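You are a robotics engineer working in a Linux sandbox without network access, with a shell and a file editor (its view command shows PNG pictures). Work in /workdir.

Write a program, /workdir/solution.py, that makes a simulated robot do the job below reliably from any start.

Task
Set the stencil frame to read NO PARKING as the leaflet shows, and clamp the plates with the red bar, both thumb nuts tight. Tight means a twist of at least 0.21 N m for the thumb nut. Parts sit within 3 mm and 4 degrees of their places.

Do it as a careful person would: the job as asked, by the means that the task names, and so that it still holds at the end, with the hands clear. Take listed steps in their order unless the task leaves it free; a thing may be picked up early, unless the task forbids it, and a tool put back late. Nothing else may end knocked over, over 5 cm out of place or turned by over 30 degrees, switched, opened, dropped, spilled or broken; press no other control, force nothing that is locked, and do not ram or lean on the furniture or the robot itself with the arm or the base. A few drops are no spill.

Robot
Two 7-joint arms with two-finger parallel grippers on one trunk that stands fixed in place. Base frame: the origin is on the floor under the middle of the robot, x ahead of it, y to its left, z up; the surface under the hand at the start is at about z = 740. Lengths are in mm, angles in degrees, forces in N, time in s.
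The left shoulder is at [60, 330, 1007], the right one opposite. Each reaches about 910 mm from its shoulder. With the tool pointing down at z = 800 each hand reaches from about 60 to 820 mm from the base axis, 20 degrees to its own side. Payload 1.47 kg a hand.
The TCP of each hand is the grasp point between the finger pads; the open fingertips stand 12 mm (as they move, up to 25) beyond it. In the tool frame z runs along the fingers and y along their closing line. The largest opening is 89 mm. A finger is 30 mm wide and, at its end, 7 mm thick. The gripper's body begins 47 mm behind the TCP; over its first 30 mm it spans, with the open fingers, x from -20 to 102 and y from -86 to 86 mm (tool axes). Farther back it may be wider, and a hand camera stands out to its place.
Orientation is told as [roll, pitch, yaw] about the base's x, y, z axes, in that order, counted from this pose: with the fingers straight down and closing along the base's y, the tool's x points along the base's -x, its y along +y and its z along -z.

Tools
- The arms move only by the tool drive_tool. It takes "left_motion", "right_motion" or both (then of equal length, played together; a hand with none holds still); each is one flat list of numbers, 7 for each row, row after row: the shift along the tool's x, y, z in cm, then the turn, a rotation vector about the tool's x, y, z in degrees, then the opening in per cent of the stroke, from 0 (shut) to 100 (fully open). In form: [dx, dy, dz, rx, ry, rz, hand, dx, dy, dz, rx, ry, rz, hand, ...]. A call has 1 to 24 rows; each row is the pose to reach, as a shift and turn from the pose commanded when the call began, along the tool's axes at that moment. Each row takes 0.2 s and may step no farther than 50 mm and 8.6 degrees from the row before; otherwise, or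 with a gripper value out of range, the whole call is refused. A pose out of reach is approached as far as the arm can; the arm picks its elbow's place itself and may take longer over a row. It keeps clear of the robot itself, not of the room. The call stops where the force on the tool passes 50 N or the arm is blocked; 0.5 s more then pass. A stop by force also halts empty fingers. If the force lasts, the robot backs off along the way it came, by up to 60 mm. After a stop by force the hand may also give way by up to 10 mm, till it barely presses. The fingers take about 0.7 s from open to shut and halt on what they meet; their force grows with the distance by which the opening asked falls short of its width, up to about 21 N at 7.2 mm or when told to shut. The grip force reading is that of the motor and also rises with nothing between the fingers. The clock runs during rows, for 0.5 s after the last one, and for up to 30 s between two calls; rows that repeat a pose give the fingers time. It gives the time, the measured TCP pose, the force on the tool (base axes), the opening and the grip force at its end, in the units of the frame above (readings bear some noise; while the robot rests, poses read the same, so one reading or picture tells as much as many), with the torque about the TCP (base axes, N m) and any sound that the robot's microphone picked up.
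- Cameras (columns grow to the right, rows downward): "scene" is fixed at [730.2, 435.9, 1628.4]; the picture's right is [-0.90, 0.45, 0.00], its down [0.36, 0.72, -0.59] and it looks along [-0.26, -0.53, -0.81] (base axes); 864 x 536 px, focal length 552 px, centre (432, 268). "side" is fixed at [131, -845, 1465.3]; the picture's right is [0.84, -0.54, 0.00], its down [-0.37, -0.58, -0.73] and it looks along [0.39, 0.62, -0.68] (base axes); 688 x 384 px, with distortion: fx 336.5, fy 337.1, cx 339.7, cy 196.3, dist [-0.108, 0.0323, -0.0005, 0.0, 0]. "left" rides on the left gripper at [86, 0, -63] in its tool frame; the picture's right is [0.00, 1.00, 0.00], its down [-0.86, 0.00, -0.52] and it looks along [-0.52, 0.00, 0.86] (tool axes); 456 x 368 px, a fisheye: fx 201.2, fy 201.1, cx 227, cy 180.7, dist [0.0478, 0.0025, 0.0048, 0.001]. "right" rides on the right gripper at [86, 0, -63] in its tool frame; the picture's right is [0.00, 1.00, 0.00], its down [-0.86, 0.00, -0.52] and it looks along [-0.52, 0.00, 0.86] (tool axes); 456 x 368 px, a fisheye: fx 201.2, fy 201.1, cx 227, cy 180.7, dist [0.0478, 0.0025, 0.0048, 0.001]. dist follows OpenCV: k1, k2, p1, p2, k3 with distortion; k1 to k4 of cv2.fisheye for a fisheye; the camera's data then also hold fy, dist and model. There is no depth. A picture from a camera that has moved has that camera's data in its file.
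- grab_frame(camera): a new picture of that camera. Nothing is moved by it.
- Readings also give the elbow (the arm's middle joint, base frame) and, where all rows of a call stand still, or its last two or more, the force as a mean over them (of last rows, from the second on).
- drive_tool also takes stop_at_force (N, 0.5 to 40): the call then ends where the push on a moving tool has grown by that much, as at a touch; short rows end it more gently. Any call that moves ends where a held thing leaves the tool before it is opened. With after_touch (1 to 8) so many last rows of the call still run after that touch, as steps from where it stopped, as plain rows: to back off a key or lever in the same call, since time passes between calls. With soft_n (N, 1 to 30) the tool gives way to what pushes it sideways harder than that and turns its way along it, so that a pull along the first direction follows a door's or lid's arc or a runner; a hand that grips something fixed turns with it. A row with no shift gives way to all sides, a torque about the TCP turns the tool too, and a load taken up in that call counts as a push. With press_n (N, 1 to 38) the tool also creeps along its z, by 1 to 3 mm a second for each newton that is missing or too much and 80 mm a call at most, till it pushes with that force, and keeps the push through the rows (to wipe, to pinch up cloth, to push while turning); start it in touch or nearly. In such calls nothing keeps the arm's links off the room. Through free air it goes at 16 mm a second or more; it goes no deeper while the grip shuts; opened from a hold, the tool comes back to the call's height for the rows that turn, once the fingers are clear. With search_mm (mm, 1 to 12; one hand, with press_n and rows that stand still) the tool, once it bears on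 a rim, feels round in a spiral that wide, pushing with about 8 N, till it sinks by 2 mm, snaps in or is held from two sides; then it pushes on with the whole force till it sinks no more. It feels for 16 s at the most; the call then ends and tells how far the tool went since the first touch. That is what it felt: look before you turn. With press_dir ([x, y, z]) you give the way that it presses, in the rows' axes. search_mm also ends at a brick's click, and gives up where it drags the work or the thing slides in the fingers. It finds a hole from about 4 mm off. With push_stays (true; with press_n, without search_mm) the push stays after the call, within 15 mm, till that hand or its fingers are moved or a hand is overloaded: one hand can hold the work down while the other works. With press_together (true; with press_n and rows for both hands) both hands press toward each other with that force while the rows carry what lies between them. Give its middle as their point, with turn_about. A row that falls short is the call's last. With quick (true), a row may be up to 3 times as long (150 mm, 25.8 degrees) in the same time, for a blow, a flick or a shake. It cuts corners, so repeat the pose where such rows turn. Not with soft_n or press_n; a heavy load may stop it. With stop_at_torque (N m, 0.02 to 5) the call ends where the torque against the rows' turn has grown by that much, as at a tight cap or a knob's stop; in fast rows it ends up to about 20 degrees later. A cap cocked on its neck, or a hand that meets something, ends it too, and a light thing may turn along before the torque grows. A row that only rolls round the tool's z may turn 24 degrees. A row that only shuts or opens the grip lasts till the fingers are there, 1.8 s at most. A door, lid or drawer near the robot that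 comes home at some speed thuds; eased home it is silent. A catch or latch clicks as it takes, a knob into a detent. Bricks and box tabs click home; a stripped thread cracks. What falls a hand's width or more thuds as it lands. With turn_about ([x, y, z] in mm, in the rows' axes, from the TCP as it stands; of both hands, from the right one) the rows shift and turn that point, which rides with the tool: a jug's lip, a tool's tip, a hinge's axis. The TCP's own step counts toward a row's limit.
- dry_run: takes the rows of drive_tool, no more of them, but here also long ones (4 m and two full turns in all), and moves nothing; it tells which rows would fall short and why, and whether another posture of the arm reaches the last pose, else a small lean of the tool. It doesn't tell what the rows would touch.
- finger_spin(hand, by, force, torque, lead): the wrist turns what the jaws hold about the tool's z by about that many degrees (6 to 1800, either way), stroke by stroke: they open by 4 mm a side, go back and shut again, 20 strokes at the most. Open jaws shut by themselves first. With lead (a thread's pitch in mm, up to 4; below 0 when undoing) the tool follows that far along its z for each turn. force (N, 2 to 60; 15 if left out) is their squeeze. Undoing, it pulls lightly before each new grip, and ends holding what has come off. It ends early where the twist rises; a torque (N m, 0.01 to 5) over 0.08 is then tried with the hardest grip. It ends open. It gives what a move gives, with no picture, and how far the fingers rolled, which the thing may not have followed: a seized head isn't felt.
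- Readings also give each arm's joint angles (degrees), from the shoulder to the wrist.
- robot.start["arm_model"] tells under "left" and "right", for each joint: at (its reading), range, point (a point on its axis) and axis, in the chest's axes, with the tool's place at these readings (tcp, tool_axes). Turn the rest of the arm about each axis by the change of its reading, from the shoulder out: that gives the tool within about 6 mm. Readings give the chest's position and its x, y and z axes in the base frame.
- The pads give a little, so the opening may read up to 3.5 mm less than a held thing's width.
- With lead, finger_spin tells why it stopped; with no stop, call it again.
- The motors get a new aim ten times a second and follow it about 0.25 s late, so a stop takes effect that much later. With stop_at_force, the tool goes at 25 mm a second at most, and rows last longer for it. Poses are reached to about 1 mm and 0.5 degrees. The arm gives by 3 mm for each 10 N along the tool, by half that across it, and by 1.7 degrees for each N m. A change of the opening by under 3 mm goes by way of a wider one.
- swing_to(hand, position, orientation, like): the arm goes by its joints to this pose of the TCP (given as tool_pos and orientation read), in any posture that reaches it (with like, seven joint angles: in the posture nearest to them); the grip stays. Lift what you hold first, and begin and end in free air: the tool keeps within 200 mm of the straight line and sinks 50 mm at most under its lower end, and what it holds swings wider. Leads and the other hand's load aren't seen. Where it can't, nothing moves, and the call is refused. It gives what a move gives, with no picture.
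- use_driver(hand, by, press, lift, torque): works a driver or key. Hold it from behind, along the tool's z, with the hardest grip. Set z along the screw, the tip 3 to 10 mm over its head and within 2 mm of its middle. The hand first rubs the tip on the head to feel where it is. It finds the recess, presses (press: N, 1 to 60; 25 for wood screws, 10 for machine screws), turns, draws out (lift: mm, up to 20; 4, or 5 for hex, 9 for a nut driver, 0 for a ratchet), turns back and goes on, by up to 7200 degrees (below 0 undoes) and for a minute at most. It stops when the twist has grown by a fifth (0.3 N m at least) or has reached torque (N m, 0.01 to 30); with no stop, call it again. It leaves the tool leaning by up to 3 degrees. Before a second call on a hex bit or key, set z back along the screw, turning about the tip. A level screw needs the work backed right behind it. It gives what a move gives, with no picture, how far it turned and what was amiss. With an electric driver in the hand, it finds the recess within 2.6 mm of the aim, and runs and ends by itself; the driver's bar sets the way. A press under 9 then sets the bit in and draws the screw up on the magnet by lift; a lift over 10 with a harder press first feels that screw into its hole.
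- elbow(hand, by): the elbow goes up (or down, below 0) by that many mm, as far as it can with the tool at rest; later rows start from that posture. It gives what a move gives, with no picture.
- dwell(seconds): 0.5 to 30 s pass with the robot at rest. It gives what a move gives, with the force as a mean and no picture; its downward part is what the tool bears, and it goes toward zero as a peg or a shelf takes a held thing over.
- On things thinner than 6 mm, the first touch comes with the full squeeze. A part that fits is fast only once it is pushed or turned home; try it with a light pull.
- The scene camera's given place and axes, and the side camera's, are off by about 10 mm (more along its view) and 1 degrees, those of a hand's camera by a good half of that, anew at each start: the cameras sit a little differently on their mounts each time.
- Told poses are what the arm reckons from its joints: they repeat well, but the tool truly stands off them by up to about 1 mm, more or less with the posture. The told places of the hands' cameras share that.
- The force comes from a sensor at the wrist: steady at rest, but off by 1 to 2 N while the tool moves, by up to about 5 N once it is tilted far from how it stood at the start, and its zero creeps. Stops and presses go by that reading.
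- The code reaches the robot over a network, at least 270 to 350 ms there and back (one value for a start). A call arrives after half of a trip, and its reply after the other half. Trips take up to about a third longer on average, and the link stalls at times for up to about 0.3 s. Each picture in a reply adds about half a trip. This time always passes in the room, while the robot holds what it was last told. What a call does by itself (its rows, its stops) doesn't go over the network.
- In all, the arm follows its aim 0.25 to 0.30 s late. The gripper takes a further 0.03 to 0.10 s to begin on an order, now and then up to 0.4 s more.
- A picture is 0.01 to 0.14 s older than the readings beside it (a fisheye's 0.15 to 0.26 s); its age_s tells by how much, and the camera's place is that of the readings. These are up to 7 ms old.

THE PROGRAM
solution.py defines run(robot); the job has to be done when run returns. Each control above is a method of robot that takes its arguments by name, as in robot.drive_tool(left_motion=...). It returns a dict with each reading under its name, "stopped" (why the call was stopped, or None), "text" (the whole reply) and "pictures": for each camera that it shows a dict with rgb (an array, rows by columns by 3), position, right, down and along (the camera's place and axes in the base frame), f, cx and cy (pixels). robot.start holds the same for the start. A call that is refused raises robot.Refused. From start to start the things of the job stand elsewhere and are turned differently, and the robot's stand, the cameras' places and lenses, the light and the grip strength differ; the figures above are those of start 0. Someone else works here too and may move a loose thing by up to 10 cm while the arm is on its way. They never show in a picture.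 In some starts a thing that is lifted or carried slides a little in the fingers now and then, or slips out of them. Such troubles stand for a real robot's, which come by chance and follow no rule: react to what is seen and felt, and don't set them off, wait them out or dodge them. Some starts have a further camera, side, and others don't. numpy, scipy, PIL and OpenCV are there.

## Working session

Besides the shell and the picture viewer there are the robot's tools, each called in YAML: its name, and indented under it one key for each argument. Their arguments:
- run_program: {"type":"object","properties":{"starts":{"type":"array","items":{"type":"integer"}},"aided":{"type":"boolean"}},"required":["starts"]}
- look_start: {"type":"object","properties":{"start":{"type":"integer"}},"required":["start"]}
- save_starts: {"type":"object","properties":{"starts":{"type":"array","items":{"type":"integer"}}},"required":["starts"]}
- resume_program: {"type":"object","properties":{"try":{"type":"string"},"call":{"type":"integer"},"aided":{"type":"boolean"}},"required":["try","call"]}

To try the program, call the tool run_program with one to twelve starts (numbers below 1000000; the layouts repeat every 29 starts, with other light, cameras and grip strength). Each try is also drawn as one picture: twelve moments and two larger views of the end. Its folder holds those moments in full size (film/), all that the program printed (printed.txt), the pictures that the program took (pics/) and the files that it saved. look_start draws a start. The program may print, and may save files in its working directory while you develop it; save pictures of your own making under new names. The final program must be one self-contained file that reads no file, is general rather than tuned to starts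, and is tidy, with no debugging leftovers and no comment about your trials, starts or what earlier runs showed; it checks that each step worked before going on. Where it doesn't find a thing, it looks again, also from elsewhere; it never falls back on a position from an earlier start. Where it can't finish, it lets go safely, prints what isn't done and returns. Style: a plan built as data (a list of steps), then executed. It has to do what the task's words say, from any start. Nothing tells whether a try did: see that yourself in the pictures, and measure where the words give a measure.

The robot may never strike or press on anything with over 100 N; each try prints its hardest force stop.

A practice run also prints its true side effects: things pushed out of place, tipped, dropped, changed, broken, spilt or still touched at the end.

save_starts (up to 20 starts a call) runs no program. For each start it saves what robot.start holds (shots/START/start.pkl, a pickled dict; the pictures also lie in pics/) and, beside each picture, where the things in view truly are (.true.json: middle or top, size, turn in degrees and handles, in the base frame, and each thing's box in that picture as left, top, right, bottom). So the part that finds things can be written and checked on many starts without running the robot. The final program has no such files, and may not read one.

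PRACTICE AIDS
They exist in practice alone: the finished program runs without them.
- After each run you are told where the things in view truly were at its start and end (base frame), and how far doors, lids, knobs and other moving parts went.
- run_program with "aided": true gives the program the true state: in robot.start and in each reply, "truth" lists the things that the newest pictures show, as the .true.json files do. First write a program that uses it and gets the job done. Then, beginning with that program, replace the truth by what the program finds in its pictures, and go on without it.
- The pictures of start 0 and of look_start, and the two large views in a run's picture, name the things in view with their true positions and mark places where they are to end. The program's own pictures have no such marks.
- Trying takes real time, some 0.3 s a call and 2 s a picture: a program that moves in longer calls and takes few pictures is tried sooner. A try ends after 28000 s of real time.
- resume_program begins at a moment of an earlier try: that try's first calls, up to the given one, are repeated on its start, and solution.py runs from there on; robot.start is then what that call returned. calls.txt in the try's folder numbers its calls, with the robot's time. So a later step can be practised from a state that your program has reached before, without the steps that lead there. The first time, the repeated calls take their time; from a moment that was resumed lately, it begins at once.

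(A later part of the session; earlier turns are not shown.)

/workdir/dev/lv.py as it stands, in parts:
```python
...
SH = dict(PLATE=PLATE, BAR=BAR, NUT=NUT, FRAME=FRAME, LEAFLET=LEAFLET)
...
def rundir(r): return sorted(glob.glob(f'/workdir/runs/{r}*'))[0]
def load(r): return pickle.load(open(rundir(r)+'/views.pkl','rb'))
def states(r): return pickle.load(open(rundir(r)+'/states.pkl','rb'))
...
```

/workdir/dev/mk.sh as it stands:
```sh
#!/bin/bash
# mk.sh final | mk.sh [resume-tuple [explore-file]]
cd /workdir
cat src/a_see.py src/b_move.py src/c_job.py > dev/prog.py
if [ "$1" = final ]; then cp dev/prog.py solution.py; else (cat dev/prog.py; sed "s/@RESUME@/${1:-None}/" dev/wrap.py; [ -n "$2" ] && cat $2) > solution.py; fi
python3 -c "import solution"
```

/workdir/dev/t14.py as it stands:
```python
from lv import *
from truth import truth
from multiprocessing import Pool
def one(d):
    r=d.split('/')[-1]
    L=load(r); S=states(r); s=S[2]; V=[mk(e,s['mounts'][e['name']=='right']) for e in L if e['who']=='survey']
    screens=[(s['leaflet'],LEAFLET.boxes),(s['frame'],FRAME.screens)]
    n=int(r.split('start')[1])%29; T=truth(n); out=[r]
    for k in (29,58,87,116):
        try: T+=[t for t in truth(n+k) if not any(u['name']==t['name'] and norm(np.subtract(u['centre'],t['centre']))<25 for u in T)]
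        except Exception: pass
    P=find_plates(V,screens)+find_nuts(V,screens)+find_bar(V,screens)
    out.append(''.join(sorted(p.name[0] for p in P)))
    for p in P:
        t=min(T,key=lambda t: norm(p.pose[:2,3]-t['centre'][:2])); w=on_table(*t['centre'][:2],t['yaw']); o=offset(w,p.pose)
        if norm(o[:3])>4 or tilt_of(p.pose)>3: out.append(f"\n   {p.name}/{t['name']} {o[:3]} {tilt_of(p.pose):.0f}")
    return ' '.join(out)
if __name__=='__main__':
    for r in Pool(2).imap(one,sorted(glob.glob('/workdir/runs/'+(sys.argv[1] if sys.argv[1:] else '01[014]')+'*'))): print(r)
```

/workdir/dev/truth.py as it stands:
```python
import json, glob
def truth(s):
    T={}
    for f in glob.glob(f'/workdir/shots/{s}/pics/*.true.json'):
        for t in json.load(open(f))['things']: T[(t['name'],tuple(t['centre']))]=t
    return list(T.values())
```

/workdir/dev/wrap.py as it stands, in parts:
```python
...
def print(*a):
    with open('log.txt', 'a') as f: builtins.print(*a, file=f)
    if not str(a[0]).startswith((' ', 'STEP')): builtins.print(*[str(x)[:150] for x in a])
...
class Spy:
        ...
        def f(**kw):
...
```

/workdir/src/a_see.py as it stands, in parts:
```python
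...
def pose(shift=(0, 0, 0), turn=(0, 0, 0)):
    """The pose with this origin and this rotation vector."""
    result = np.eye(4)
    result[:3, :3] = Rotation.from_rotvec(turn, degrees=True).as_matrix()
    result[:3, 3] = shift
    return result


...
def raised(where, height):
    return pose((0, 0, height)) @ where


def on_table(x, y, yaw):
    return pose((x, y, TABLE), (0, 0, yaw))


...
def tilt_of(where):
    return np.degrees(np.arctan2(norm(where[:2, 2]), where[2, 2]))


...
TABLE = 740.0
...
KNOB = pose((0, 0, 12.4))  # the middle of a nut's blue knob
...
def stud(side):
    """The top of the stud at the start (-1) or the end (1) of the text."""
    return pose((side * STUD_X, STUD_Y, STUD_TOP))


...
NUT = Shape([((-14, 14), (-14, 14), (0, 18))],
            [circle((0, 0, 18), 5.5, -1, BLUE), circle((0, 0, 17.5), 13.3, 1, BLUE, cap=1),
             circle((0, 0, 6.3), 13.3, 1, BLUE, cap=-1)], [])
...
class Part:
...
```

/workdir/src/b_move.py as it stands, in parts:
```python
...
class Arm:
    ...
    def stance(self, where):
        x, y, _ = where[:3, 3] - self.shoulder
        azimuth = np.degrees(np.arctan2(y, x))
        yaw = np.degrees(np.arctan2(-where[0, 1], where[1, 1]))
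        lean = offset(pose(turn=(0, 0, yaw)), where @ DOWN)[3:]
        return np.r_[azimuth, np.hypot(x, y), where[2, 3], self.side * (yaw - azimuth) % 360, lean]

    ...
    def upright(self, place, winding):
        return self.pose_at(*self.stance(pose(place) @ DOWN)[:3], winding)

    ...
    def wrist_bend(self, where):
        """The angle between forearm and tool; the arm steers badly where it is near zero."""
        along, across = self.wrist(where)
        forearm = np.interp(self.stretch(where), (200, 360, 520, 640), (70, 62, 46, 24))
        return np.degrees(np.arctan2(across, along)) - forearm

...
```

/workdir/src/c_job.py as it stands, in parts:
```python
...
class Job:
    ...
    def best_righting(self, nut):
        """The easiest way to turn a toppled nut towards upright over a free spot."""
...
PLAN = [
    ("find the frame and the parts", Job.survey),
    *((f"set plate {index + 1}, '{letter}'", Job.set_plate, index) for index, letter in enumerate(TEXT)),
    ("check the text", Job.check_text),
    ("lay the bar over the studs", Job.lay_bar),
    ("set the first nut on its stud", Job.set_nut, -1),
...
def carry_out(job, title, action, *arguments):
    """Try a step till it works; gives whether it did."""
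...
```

```bash
cd /workdir/dev; cat > t54.py <<'E'
from lv import *
import time
s=states('038_start381920')[0]
s14=dict(s,loose=[('nut','NUT',on_table(611,340,0)),('nut','NUT',on_table(386,-290,0))],grips=[0,32],calls=211)
pickle.dump({0:s,14:s14},open(rundir('038_start381920')+'/states.pkl','wb'))
s=states('038_start29026')[0]; f=dict(s['fitted']); f['nut',-1]=('nut','NUT',pose((385,154,763.7))); f2=dict(f); f2['nut',1]=('nut','NUT',raised(s['frame']@stud(1),-4))
pickle.dump({0:s,16:dict(s,fitted=f2,calls=229)},open(rundir('038_start29026')+'/states.pkl','wb'))
start=pickle.load(open('/workdir/shots/0/start.pkl','rb'))
def job_of(s):
    job=Job(NS(start=start)); P=lambda t: Part(t[0],SH[t[1]],t[2])
    job.frame,job.leaflet,job.fitted=s['frame'],s['leaflet'],{k:P(t) for k,t in s['fitted'].items()}
    for a in job.arms: a.pose=a.aim=a.upright((390,job.frame[1,3]/2+a.side*500,TABLE+170),120)
    return job
def test(r,p,tilt,head):
    job=job_of(states(r)[0]); nut=Part('nut',NUT,pose(p,(0,0,head))@pose(turn=(0,tilt,0))@inv(KNOB)); job.loose=[nut]; t=time.time()
    c,arm,g,stop=job.best_righting(nut)
    if not arm: print(p,tilt,head,'NONE'); return
    a,b=nut.pose@g.hold,stop@g.hold
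    print(p,tilt,head,f'cost {c:.0f} {arm.name} -> tilt {tilt_of(stop):.0f}',arm.stance(a).round(),arm.stance(b).round(),f'bend {arm.wrist_bend(a):.0f} {arm.wrist_bend(b):.0f} {time.time()-t:.1f}s')
test('038_start29026',(413,-379,767),112,-6)
for h in range(-143,200,45): test('038_start381920',(605,323,754),90,h)
for p in ((605,323),(420,100),(700,0),(300,-400),(780,380)):
    test('038_start381920',(*p,745.6),180,0); test('038_start381920',(*p,753),45,30); test('038_start381920',(*p,754),90,0);test('038_start381920',(*p,754),90,180)
test('038_start381920',(556,205,752),180,0)
E
python3 t54.py & python3 t14.py '0[23][017]' | tr '\n' ';'; wait
```

```text
(413, -379, 767) 112 -6 cost 92 right -> tilt 22 [ -8. 361. 785. 178.   0. -35.   0.] [-17. 254. 775.  73.  -0.  55.  -0.] bend 74 60 0.2s
(605, 323, 754) 90 -143 cost 56 left -> tilt 20 [ -1. 545. 772.  38.   0. -15.  -0.] [ -1. 510. 775. 271.  -0.  55.  -0.] bend 22 55 0.8s
(605, 323, 754) 90 -98 cost 40 left -> tilt 10 [ -1. 545. 772.  83.   0. -25.   0.] [ -1. 510. 775. 271.  -0.  55.  -0.] bend 39 55 0.8s
(605, 323, 754) 90 -53 cost 28 left -> tilt 0 [ -1. 548. 772. 128.   0. -35.   0.] [ -1. 510. 775. 271.  -0.  55.  -0.] bend 80 55 0.8s
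(605, 323, 754) 90 -8 cost 36 left -> tilt 0 [ -1. 550. 772. 173.  -0. -35.  -0.] [ -1. 510. 775. 271.  -0.  55.  -0.] bend 100 55 0.4s
(605, 323, 754) 90 37 cost 28 left -> tilt 0 [ -0. 549. 772. 217.  -0. -35.  -0.] [ -1. 510. 775. 271.  -0.  55.  -0.] bend 89 55 0.7s
(605, 323, 754) 90 82 cost 28 left -> tilt 0 [ -0. 546. 772. 262.  -0. -35.  -0.] [ -1. 510. 775. 271.  -0.  55.  -0.] bend 54 55 0.9s
(605, 323, 754) 90 127 cost 35 left -> tilt 0 [ -0. 542. 772. 307.   0. -35.  -0.] [ -1. 510. 775. 271.  -0.  55.  -0.] bend 12 55 0.9s
(605, 323, 754) 90 172 cost 95 left -> tilt 40 [ -1. 546. 772. 173.  -0.  15.  -0.] [ -1. 510. 781.  91.  -0. -35.   0.] bend 16 46 0.5s
(605, 323, 745.6) 180 0 cost 208 left -> tilt 90 [ -0. 547. 771. 240.  -0. -35.  -0.] [ -2. 510. 775. 272.  -0.  55.  -0.] bend 73 56 0.7s
(605, 323, 753) 45 30 cost 4 left -> tilt 0 [ -1. 542. 770. 211.  -0.  -5.  -0.] [ -1. 510. 779. 271.  -0.  40.   0.] bend 46 48 0.6s
(605, 323, 754) 90 0 cost 37 left -> tilt 0 [ -1. 550. 772. 181.   0. -35.   0.] [ -1. 510. 775. 271.  -0.  55.  -0.] bend 100 55 0.4s
(605, 323, 754) 90 180 cost 95 left -> tilt 40 [ -1. 546. 772. 181.   0.  15.   0.] [ -1. 510. 781.  91.   0. -35.   0.] bend 16 46 0.6s
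(420, 100, 745.6) 180 0 cost 208 left -> tilt 90 [-32. 427. 771. 272.  -0. -35.  -0.] [-36. 434. 775. 261.  -0.  55.  -0.] bend 36 39 1.4s
(420, 100, 753) 45 30 cost 4 left -> tilt 0 [-33. 426. 770. 243.  -0.  -5.  -0.] [-34. 435. 779. 259.  -0.  40.  -0.] bend 32 31 0.7s
(420, 100, 754) 90 0 cost 40 left -> tilt 10 [-32. 429. 772. 212.   0. -25.   0.] [-35. 435. 775. 260.  -0.  55.  -0.] bend 62 38 0.8s
(420, 100, 754) 90 180 cost 40 right -> tilt 0 [ 50. 558. 772.  50.   0. -35.   0.] [ 37. 482. 775.  82.  -0.  55.   0.] bend 12 60 0.9s
(700, 0, 745.6) 180 0 cost 208 left -> tilt 90 [-27. 718. 771. 297.   0. -35.   0.] [-44. 492. 775. 269.  -0.  55.  -0.] bend 44 52 1.0s
(700, 0, 753) 45 30 cost 13 right -> tilt 0 [ 27. 724. 770. 177.  -0.   5.  -0.] [ 41. 500. 784.  86.  -0.  50.  -0.] bend 59 55 0.6s
(700, 0, 754) 90 0 cost 92 left -> tilt 40 [-27. 723. 770. 207.   0.   5.   0.] [-42. 492. 783. 267.  -0.  55.  -0.] bend 60 50 0.6s
(700, 0, 754) 90 180 cost 47 left -> tilt 10 [-27. 718. 772.  27.   0. -25.   0.] [-43. 492. 775. 268.  -0.  55.  -0.] bend 26 51 0.8s
(300, -400, 745.6) 180 0 cost 208 right -> tilt 90 [-16. 255. 771. 164.   0. -35.   0.] [-17. 386. 775.  73.  -0.  55.  -0.] bend 62 63 0.8s
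(300, -400, 753) 45 30 cost 4 right -> tilt 0 [-17. 248. 770. 133.  -0.  -5.  -0.] [-15. 383. 779.  75.  -0.  40.   0.] bend 28 51 0.7s
(300, -400, 754) 90 0 cost 28 right -> tilt 0 [-16. 255. 772. 164.   0. -35.   0.] [-16. 384. 775.  74.  -0.  55.  -0.] bend 63 62 0.3s
(300, -400, 754) 90 180 cost 113 right -> tilt 50 [-16. 254. 770. 164.   0.   5.   0.] [-15. 383. 780. 255.   0. -35.   0.] bend 16 47 0.6s
(780, 380, 745.6) 180 0 cost 208 left -> tilt 90 [  4. 720. 771. 296.  -0. -35.  -0.] [  1. 510. 775. 269.  -0.  55.  -0.] bend 46 53 0.7s
(780, 380, 753) 45 30 cost 13 left -> tilt 0 [  4. 725. 770. 206.  -0.   5.  -0.] [  3. 511. 784. 267.  -0.  50.   0.] bend 60 49 0.5s
(780, 380, 754) 90 0 cost 92 left -> tilt 40 [  4. 725. 770. 176.   0.   5.   0.] [  3. 510. 783. 267.  -0.  55.   0.] bend 59 51 0.3s
(780, 380, 754) 90 180 cost 80 left -> tilt 30 [  4. 719. 772. 176.   0.  25.  -0.] [  3. 521. 781. 132.  -0. -35.   0.] bend 20 79 0.4s
(556, 205, 752) 180 0 cost 251 left -> tilt 90 [-15. 510. 777.  75.  -0. -35.  -0.] [-21. 376. 775. 246.  -0.  55.  -0.] bend 31 21 0.8s
020_start581  AGIKNNOPRbnn ;   nut/thumb nut [-4.49 -0.66  0.12] 9;020_start583  AGIKNNOPRbnn ;   N/letter n plate [-4.05  2.39  2.31] 3;020_start584  AGIKNNOPRbnn;020_start586  AGIKNNOPRbnn;020_start587  AGIKNNOPRbnn ;   P/letter p plate [-0.14 -1.54  1.1 ] 5;020_start588  AGIKNNOPRbnn;020_start591  AGIKNNOPRbnn;020_start592  AGIKNNOPRbnn;020_start593  AGIKNNOPRbnn;020_start595  AGIKNNOPRbnn ;   I/letter i plate [ 0.4  -1.18  0.17] 5;020_start596  AGIKNNOPRbnn;020_start597  AGIKNNOPRbnn ;   nut/thumb nut [-3.43 -1.57  0.21] 9;027_start111  AGIKNNOPRbnn;027_start32  AGIKNNOPRbnn ;   bar/clamp bar [-0.12 -2.22 -1.17] 6;027_start584  AGIKNNOPRbnn;027_start63  AGIKNNOPRbnn;027_start7001  AGIKNNOPRbnn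;027_start7006  AGIKNNOPRbnn;027_start7023  AGIKNNOPRbnn;027_start7041  AGIKNNOPRbnn;027_start7078  AGIKNNOPRbnn;027_start7096  AGIKNNOPRbnn;027_start7099  AGIKNNOPRbnn;027_start7114  AGIKNNOPRbnn;multiprocessing.pool.RemoteTraceback: 
"""
Traceback (most recent call last):
  File "/workdir/dev/t14.py", line 6, in one
    L=load(r); S=states(r); s=S[2]; V=[mk(e,s['mounts'][e['name']=='right']) for e in L if e['who']=='survey']
                              ~^^^
KeyError: 2
"""

The above exception was the direct cause of the following exception:

Traceback (most recent call last):
  File "/workdir/dev/t14.py", line 19, in <module>
    for r in Pool(2).imap(one,sorted(glob.glob('/workdir/runs/'+(sys.argv[1] if sys.argv[1:] else '01[014]')+'*'))): print(r)
             ~~~~~~~~~~~~^^^^^^^^^^^^^^^^^^^^^^^^^^^^^^^^^^^^^^^^^^^^^^^^^^^^^^^^^^^^^^^^^^^^^^^^^^^^^^^^^^^^^^^^^^
KeyError: 2
```

```bash
cd /workdir && cat > dev/x6.py <<'E'
def explore(job):
    print('STEP 14 x'); print('result',carry_out(job,*PLAN[13]))
    print('STEP 16 x'); print('result',carry_out(job,*PLAN[15]))
E
dev/mk.sh "('038_start381920',14)" dev/x6.py
```

```text
(no output)
```

resume_program:
  try: "038_start381920"
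  call: 211

```text
start 381920: the program ran to its end; ended at 677 s after 84 calls; force stops 0; side effects: none; picture: runs/039_start381920/film.png
truly, at the start (base frame, mm): stencil frame middle [551.0, -25.0, 758.0], turned -91.0 degrees; letter n plate middle [716.0, 386.0, 750.0], turned -101.0 degrees; letter o plate middle [672.0, -121.0, 750.0], turned -92.0 degrees; blank plate middle [715.0, 286.0, 750.0], turned -157.0 degrees; letter p plate middle [469.0, 338.0, 750.0], turned 61.0 degrees; letter a plate middle [684.0, -227.0, 750.0], turned -58.0 degrees; letter r plate middle [545.0, 500.0, 750.0], turned -70.0 degrees; letter k plate middle [730.0, 47.0, 750.0], turned -73.0 degrees; letter i plate middle [542.0, -413.0, 750.0], turned 44.0 degrees; letter n plate middle [756.0, -381.0, 750.0], turned -12.0 degrees; letter g plate middle [719.0, -44.0, 750.0], turned -103.0 degrees; clamp bar middle [441.0, -19.0, 748.0], turned -90.0 degrees; thumb nut middle [611.0, 340.0, 749.0], turned 146.0 degrees; thumb nut middle [386.0, -290.0, 749.0], turned -27.0 degrees
truly, at the end (base frame, mm): stencil frame middle [550.0, -25.0, 758.0], turned -91.0 degrees; letter n plate middle [556.0, 205.0, 755.0], turned -92.0 degrees; letter o plate middle [555.0, 154.0, 755.0], turned -92.0 degrees; blank plate middle [554.0, 102.0, 755.0], turned -92.0 degrees; letter p plate middle [553.0, 51.0, 755.0], turned -91.0 degrees; letter a plate middle [550.0, 0.0, 755.0], turned -91.0 degrees; letter r plate middle [550.0, -50.0, 755.0], turned -92.0 degrees; letter k plate middle [549.0, -102.0, 755.0], turned -92.0 degrees; letter i plate middle [547.0, -153.0, 755.0], turned -91.0 degrees; letter n plate middle [546.0, -203.0,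 755.0], turned -91.0 degrees; letter g plate middle [544.0, -254.0, 755.0], turned -91.0 degrees; clamp bar middle [516.0, -24.0, 755.0], turned -91.0 degrees; thumb nut middle [523.0, 247.0, 777.0], turned 99.0 degrees; thumb nut middle [509.0, -295.0, 777.0], turned -130.0 degrees
set the first nut on its stud: the part does not lie where it was seen
set the first nut on its stud: the part does not lie where it was seen
set the first nut on its stud: the part does not lie where it was seen
result True
result True
```

```bash
cd /workdir; grep -vE "^   (miss|fit (FRAME|BAR))" runs/039_*/log.txt | sed -E 's/ T\[[^]]*\]//' | cut -c1-210 | head -110
```

```text
STEP 14 x
  c212 t442.4 drive go>travel>follow l [611.9, 340.4, 815.8] [0.0, 0.1, -165.1] F[-0.4, 0.4, -1.1] o42.5/0.1 q[-14  27  14 108  -9  46  20] 
  c213 view 0 left pick
   fit NUT 0.00 d[0. 0. 0. 0. 0. 0.] at[611. 340. 740.   0.   0.   0.]
   fit NUT 0.00 d[0. 0. 0. 0. 0. 0.] at[611. 340. 740.   0.   0.   0.]
   fit NUT 0.00 d[0. 0. 0. 0. 0. 0.] at[611. 340. 740.   0.   0.   0.]
   fit NUT 0.00 d[0. 0. 0. 0. 0. 0.] at[611. 340. 740.   0.   0.   0.]
   fit NUT 0.00 d[0. 0. 0. 0. 0. 0.] at[611. 340. 740.   0.   0.   0.]
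   fit NUT 0.00 d[0. 0. 0. 0. 0. 0.] at[611. 340. 740.   0.   0.   0.]
   fit NUT 0.00 d[0. 0. 0. 0. 0. 0.] at[611. 340. 740.   0.   0.   0.]
set the first nut on its stud: the part does not lie where it was seen
  c214 t447.2 drive lift>move>follow l [610.8, 340.2, 829.8] [0.0, 0.1, -165.1] F[-0.5, 0.2, -0.6] o42.5/0.1 q[-14  25  15 108  -8  48  20] 
  c215 t448.4 elbow explore>recover>raise_elbow l [611.1, 340.1, 829.8] [0.0, 0.1, -165.1] F[-0.6, 0.1, -0.5] o42.5/0.1 q[-14  26  15 108  -9  48  20] 
   TEXT left hand out of reach, approached as far as the arm can: row 1
  c216 t449.6 elbow explore>recover>raise_elbow r [389.3, -511.4, 909.8] [0.2, 0.2, -148.9] F[0.0, 0.2, 0.0] o31.7/0.1 q[-10 -15 -18 142  -6  52 -56] 
   TEXT right hand out of reach, approached as far as the arm can: row 1
  c217 t453.6 drive go>travel>follow l [603.9, 323.6, 826.9] [0.1, -14.9, 108.0] F[-0.6, 0.4, -0.7] o42.5/0.1 q[-16  31  26 102 -30  61 -47] 
  c218 view 1 left pick
  c219 t457.3 drive go>travel>follow l [604.0, 323.4, 817.3] [0.1, -15.1, 38.1] F[-0.6, 0.6, -0.5] o42.5/0.1 q[ -31   24   35  119  -43   36 -107] 
  c220 view 2 left pick
   fit NUT 0.14 d[ 5.59 -4.18  0.02 -0.    0.    0.  ] at[613.76 323.85 752.43  -0.     0.   -44.55]
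   fit NUT 0.75 d[ 1.55 -0.43 -2.11  2.49 -4.65  0.  ] at[615.24 331.09 753.15  89.1  -51.84 -52.01]
   fit NUT 0.75 d[ 1.53 -0.43 -2.12  2.51 -4.64  0.  ] at[615.24 331.1  753.14  89.12 -51.84 -52.  ]
   fit NUT 0.74 d[ 1.54 -0.46 -2.12  2.45 -4.68  0.  ] at[615.26 331.09 753.12  89.11 -51.85 -52.07]
   fit NUT 0.16 d[ 2.08  1.47 -0.08  8.76 -5.51  0.04] at[616.28 323.44 752.36   8.78  -5.48 -44.93]
   fit NUT 0.38 d[ -6.27  -7.87  -3.55 -38.95  15.4    0.2 ] at[603.77 322.64 748.88 -39.81  14.28 -49.53]
   fit NUT 0.41 d[ -6.35  -8.94  -2.63 -41.89  16.72  -0.01] at[602.96 321.94 749.81 -42.99  15.22 -50.58]
  c221 t466.1 drive pick>take>lower l [603.5, 321.7, 771.7] [0.0, -25.2, 37.5] F[-0.1, 0.2, -0.3] o42.5/0.1 q[-20  28  23 122 -69  27 -82] 
  c222 t467.6 drive pick>take>set_grip l [603.5, 321.7, 771.6] [0.0, -25.2, 37.5] F[-0.5, 0.4, -0.5] o26.6/28.0 q[-20  28  23 122 -69  27 -82] 
  c223 t469.1 drive lift>move>follow l [603.1, 322.8, 816.6] [0.1, -25.2, 37.5] F[-0.4, 0.5, -0.3] o26.6/28.5 q[-23  21  27 124 -59  29 -91] 
  c224 t474.9 drive go>travel>follow l [580.0, 319.1, 809.2] [0.0, 32.0, -157.0] F[-0.3, 0.3, -0.7] o26.6/27.9 q[ 52  24 -50 140 -20  -4  52] 
  c225 t477.9 drive go>travel>follow l [570.0, 318.0, 805.5] [0.3, 54.8, -89.8] F[0.0, 0.0, -0.5] o26.6/28.2 q[ 74  64 -64 107   5  56 106] 
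  c226 t479.6 drive stand_up>move>follow l [570.1, 318.5, 775.0] [0.3, 54.8, -89.9] F[-0.8, 0.6, -0.3] o26.6/28.0 q[ 72  67 -62 106   6  54 107] 
  c227 t482.2 drive fetch>stand_up>lower l [569.8, 318.8, 766.9] [0.2, 54.9, -90.0] F[-0.3, 0.6, -0.1] o26.6/27.9 q[ 72  68 -61 106   6  54 108] STOP stopped in row 9 (left hand): touch
  c228 t483.7 drive stand_up>let_go>set_grip l [569.8, 318.8, 766.9] [0.2, 54.9, -90.0] F[-0.5, 0.2, -0.3] o42.5/0.0 q[ 72  68 -61 106   6  54 108] 
  c229 t485.2 drive lift>move>follow l [570.2, 317.7, 812.1] [0.2, 54.8, -90.0] F[-0.3, 0.2, 0.0] o42.5/0.0 q[ 74  64 -65 107   4  57 105] 
  c230 t487.2 elbow go>travel>raise_elbow l [570.7, 318.1, 812.2] [0.1, 54.9, -90.0] F[-0.7, 0.6, 0.3] o42.5/0.0 q[ 32  37 -13 104 -46  71 138] 
   TEXT left hand out of reach, approached as far as the arm can: row 1
  c231 t490.1 drive go>travel>follow l [570.1, 332.4, 814.4] [-0.3, -0.1, -129.1] F[-0.7, 0.4, -0.1] o42.5/0.1 q[ -6  20   6 118  -3  42  53] 
  c232 view 3 left pick
   fit NUT 0.23 d[-3.4  -0.9  -0.01  0.    0.   -0.  ] at[ 571.33  335.58  739.99    0.      0.   -129.27]
   fit NUT 0.00 d[ 0.  0.  0.  0.  0. -0.] at[ 569.87  332.38  740.      0.      0.   -129.27]
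   fit NUT 0.28 d[-6.59  0.52  8.4   4.28 -4.8  -0.  ] at[ 574.45  337.15  748.4     4.29   -4.8  -129.46]
   fit NUT 0.28 d[-7.03  0.27  8.5   3.78 -3.7   0.2 ] at[ 574.54  337.65  748.5     3.78   -3.71 -129.19]
   fit NUT 0.28 d[-3.19  1.37  8.4   4.08 -4.81 -0.  ] at[ 574.41  337.18  748.39    4.09   -4.8  -129.45]
   fit NUT 0.28 d[-3.24  1.34  8.48  4.05 -4.81  0.01] at[ 574.42  337.24  748.47    4.06   -4.81 -129.43]
   fit NUT 0.28 d[-4.31  1.2   9.16  3.87 -2.93  0.25] at[ 574.99  338.16  749.15    3.87   -2.93 -129.12]
set the first nut on its stud: the part does not lie where it was seen
  c233 t494.1 drive lift>move>follow l [569.7, 332.3, 829.9] [-0.2, -0.1, -129.0] F[-0.7, -0.3, -0.9] o42.5/0.1 q[ -6  18   6 118  -3  44  53] 
  c234 t495.5 elbow explore>recover>raise_elbow l [570.2, 332.2, 830.3] [-0.3, -0.1, -129.0] F[-0.8, 0.2, -0.5] o42.5/0.0 q[ -6  18   6 118  -3  44  53] 
   TEXT left hand out of reach, approached as far as the arm can: row 1
  c235 t496.6 elbow explore>recover>raise_elbow r [389.3, -511.4, 909.8] [0.2, 0.2, -148.9] F[0.5, 0.2, 0.3] o31.7/0.1 q[-10 -15 -18 142  -6  52 -56] 
   TEXT right hand out of reach, approached as far as the arm can: row 1
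  c236 t500.3 drive go>travel>follow l [570.3, 328.4, 829.4] [0.0, -5.2, 150.2] F[-0.8, 0.4, -0.3] o42.5/0.1 q[-14  22  16 113 -11  52 -21] 
  c237 view 4 left pick
  c238 t503.9 drive go>travel>follow l [570.1, 328.6, 819.6] [0.1, -5.1, 80.0] F[-0.9, 0.4, -0.4] o42.5/0.2 q[-24  21  27 118 -21  44 -83] 
  c239 view 5 left pick
   fit NUT 0.11 d[ 0.13 -2.7  -0.05 -0.   -0.    0.  ] at[ 568.86  336.33  749.6    -0.     -0.   -139.45]
   fit NUT 0.96 d[ 3.63  0.94 -0.18 -2.23  0.34  0.  ] at[ 569.37  332.23  746.88  -30.11   39.96 -139.66]
   fit NUT 0.96 d[ 3.64  0.93 -0.18 -2.25  0.33  0.  ] at[ 569.36  332.23  746.87  -30.12   39.95 -139.66]
   fit NUT 0.96 d[ 3.62  0.94 -0.18 -2.22  0.36 -0.  ] at[ 569.37  332.23  746.88  -30.11   39.98 -139.68]
   fit NUT 0.12 d[-0.1  -0.11 -0.83  1.91  1.32 -0.  ] at[ 568.87  336.48  748.77    1.91    1.32 -139.43]
   fit NUT 0.14 d[ 0.67 -1.14 -2.83  2.24 -3.45  0.  ] at[ 567.61  336.77  746.77    2.24   -3.45 -139.52]
   fit NUT 0.23 d[  0.15  12.74  -3.29  44.46 -21.53   0.11] at[ 577.03  326.56  746.31   46.38  -19.37 -147.69]
  c240 t511.1 drive pick>take>lower l [568.8, 326.5, 770.4] [-0.1, -3.9, 80.2] F[-0.5, 0.3, -0.6] o42.5/0.1 q[-22  27  24 119 -25  37 -80] 
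  c241 t512.8 drive pick>take>set_grip l [568.8, 326.5, 771.7] [-0.2, -3.9, 80.2] F[-0.6, 0.2, -0.9] o28.1/27.8 q[-23  27  25 120 -25  38 -80] 
  c242 t514.2 drive lift>move>follow l [568.9, 326.7, 816.1] [-0.2, -3.9, 80.2] F[-0.7, 0.4, -1.1] o28.1/27.6 q[-25  21  27 119 -20  43 -84] 
  c243 t520.1 drive go>travel>follow l [570.1, 320.7, 809.7] [-0.1, 37.7, -108.4] F[-0.7, 0.4, -1.0] o28.1/28.4 q[ 56  30 -46 123 -29  36 111] 
  c244 t521.6 drive go>travel>follow l [569.9, 320.6, 809.0] [0.0, 42.3, -90.0] F[-0.6, 0.4, -0.5] o28.1/27.9 q[ 55  39 -44 111 -19  53 118] 
  c245 t523.2 drive stand_up>move>follow l [570.2, 320.8, 778.2] [0.1, 42.3, -90.1] F[-0.2, 0.4, -0.3] o28.1/27.9 q[ 53  42 -42 111 -18  50 120] 
  c246 t526.0 drive fetch>stand_up>lower l [570.0, 320.4, 768.2] [0.0, 42.3, -90.1] F[-0.3, 0.4, 0.0] o27.7/27.8 q[ 53  44 -42 111 -17  49 120] STOP stopped in row 10 (left hand): touch
  c247 t527.5 drive stand_up>let_go>set_grip l [570.0, 320.4, 768.2] [0.1, 42.3, -90.1] F[-0.5, 0.1, -0.4] o41.8/0.0 q[ 53  44 -42 111 -17  49 120] 
  c248 t529.0 drive lift>move>follow l [569.8, 320.5, 813.4] [0.1, 42.2, -90.1] F[-0.3, -0.1, -0.2] o41.8/0.1 q[ 55  38 -44 111 -19  53 118] 
  c249 t530.5 elbow go>travel>raise_elbow l [570.4, 319.9, 813.5] [0.1, 42.2, -90.1] F[-0.6, 0.6, -0.5] o41.8/0.1 q[ 39  32 -26 110 -33  58 127] 
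   TEXT left hand out of reach, approached as far as the arm can: row 1
  c250 t534.0 drive go>travel>follow l [569.5, 334.7, 815.1] [0.1, -0.2, -164.4] F[-0.7, 0.3, -0.6] o41.8/0.0 q[ -1  20   0 118   0  42  15] 
  c251 view 6 left pick
   fit NUT 0.00 d[ 0. -0.  0.  0.  0. -0.] at[570.03 334.94 740.     0.     0.    60.59]
   fit NUT 0.00 d[ 0. -0.  0.  0.  0. -0.] at[570.03 334.94 740.     0.     0.    60.59]
   fit NUT 0.00 d[ 0. -0.  0.  0.  0. -0.] at[570.03 334.94 740.     0.     0.    60.59]
   fit NUT 0.28 d[ 13.3   12.72 -24.25 -46.09 -70.56  -1.21] at[565.48 352.78 715.75 -79.4  -57.14 107.77]
   fit NUT 0.00 d[ 0. -0.  0.  0.  0. -0.] at[570.03 334.94 740.     0.     0.    60.59]
   fit NUT 0.00 d[ 0. -0.  0.  0.  0. -0.] at[570.03 334.94 740.     0.     0.    60.59]
   fit NUT 0.28 d[ 13.3   12.72 -24.25 -46.09 -70.56  -1.21] at[565.48 352.78 715.75 -79.4  -57.14 107.77]
set the first nut on its stud: the part does not lie where it was seen
  c252 t538.0 drive lift>move>follow l [569.9, 334.7, 829.8] [0.0, -0.1, -164.4] F[-0.1, 0.0, -0.7] o41.8/0.1 q[ -1  18   0 118   0  44  15] 
  c253 t539.1 elbow explore>recover>raise_elbow l [569.8, 334.7, 830.0] [0.0, -0.1, -164.4] F[-0.4, 0.2, -0.8] o41.8/0.1 q[ -1  18   0 118   0  44  15] 
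   TEXT left hand out of reach, approached as far as the arm can: row 1
  c254 t540.3 elbow explore>recover>raise_elbow r [389.3, -511.4, 909.8] [0.2, 0.2, -148.9] F[0.2, 0.2, 0.2] o31.7/0.0 q[-10 -15 -18 142  -6  52 -56] 
   TEXT right hand out of reach, approached as far as the arm can: row 1
  c255 t542.0 drive go>travel>follow l [569.0, 344.7, 826.0] [0.3, -5.1, -161.2] F[-0.5, 0.3, -0.9] o41.8/0.1 q[ -2  21   0 113   2  51  15] 
  c256 view 7 left pick
  c257 t545.5 drive go>travel>follow l [570.1, 343.8, 816.4] [0.0, -5.3, -91.2] F[-0.7, -0.2, -0.7] o41.8/0.1 q[  6  20  -9 118  12  43  77] 
  c258 view 8 left pick
   fit NUT 0.41 d[ 7.96  5.87 -0.18  0.    0.    0.  ] at[569.54 348.88 745.21   0.     0.    52.94]
   fit NUT 0.91 d[-0.79 -0.32  0.39 -1.15  2.12 -0.  ] at[569.32 338.63 746.25 -24.9   38.2   51.85]
   fit NUT 0.91 d[-0.76 -0.31  0.39 -1.13  2.04 -0.  ] at[569.33 338.64 746.23 -24.85  38.13  51.9 ]
   fit NUT 0.91 d[-0.8  -0.32  0.39 -1.16  2.14 -0.  ] at[569.32 338.62 746.25 -24.92  38.22  51.84]
   fit NUT 0.53 d[-3.3  -2.73 -2.45 -8.09  9.52 -0.05] at[569.73 344.6  742.76  -8.17   9.49  52.2 ]
   fit NUT 0.90 d[ -8.13  -5.84   0.73 -25.3   35.14  -0.05] at[569.3  338.87 745.94 -28.85  33.81  43.94]
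   fit NUT 0.93 d[ -8.21  -5.88   0.83 -25.51  35.52  -0.02] at[569.28 338.78 746.04 -29.16  34.15  43.78]
  c259 t552.6 drive pick>take>lower l [569.9, 345.0, 772.2] [-0.5, -8.7, -91.9] F[-0.7, 0.4, -0.7] o41.8/0.1 q[  2  26  -7 117  18  40  70] 
  c260 t554.1 drive pick>take>set_grip l [569.8, 345.0, 772.2] [-0.5, -8.7, -91.9] F[-0.8, 0.5, -0.6] o27.7/28.4 q[  2  26  -7 117  18  40  70] 
  c261 t555.6 drive lift>move>follow l [569.9, 345.1, 817.4] [-0.6, -8.7, -91.9] F[-0.7, 0.3, -1.2] o27.7/27.8 q[  3  21  -8 117  16  46  72] 
  c262 t558.0 drive go>travel>follow l [570.4, 321.5, 810.2] [-0.2, 37.2, -90.1] F[-0.8, 0.5, -0.5] o27.7/27.8 q[ 36  30 -24 112 -30  55 125] 
  c263 t559.7 drive stand_up>move>follow l [569.9, 321.0, 779.8] [-0.2, 37.1, -90.1] F[-0.5, 0.3, -0.6] o27.7/28.1 q[ 35  34 -23 112 -30  51 126] 
  c264 t562.7 drive fetch>stand_up>lower l [569.8, 320.9, 768.6] [-0.2, 37.1, -90.1] F[-0.7, 0.0, -0.1] o27.7/27.8 q[ 35  35 -23 111 -30  50 127] STOP stopped in row 11 (left hand): touch
  c265 t564.2 drive stand_up>let_go>set_grip l [569.8, 320.9, 768.6] [-0.2, 37.1, -90.1] F[-0.6, 0.1, -0.4] o41.8/0.0 q[ 35  35 -23 111 -30  50 127] 
  c266 t565.8 drive lift>move>follow l [569.4, 321.5, 813.7] [-0.2, 37.1, -90.2] F[-0.6, 0.2, -0.2] o41.8/0.0 q[ 36  29 -24 112 -30  55 124] 
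  c267 t569.1 drive go>travel>follow l [570.1, 334.5, 814.5] [0.1, -0.1, -163.1] F[-0.8, 0.4, -0.3] o41.8/0.1 q[ -1  20   0 118   0  42  16] 
```

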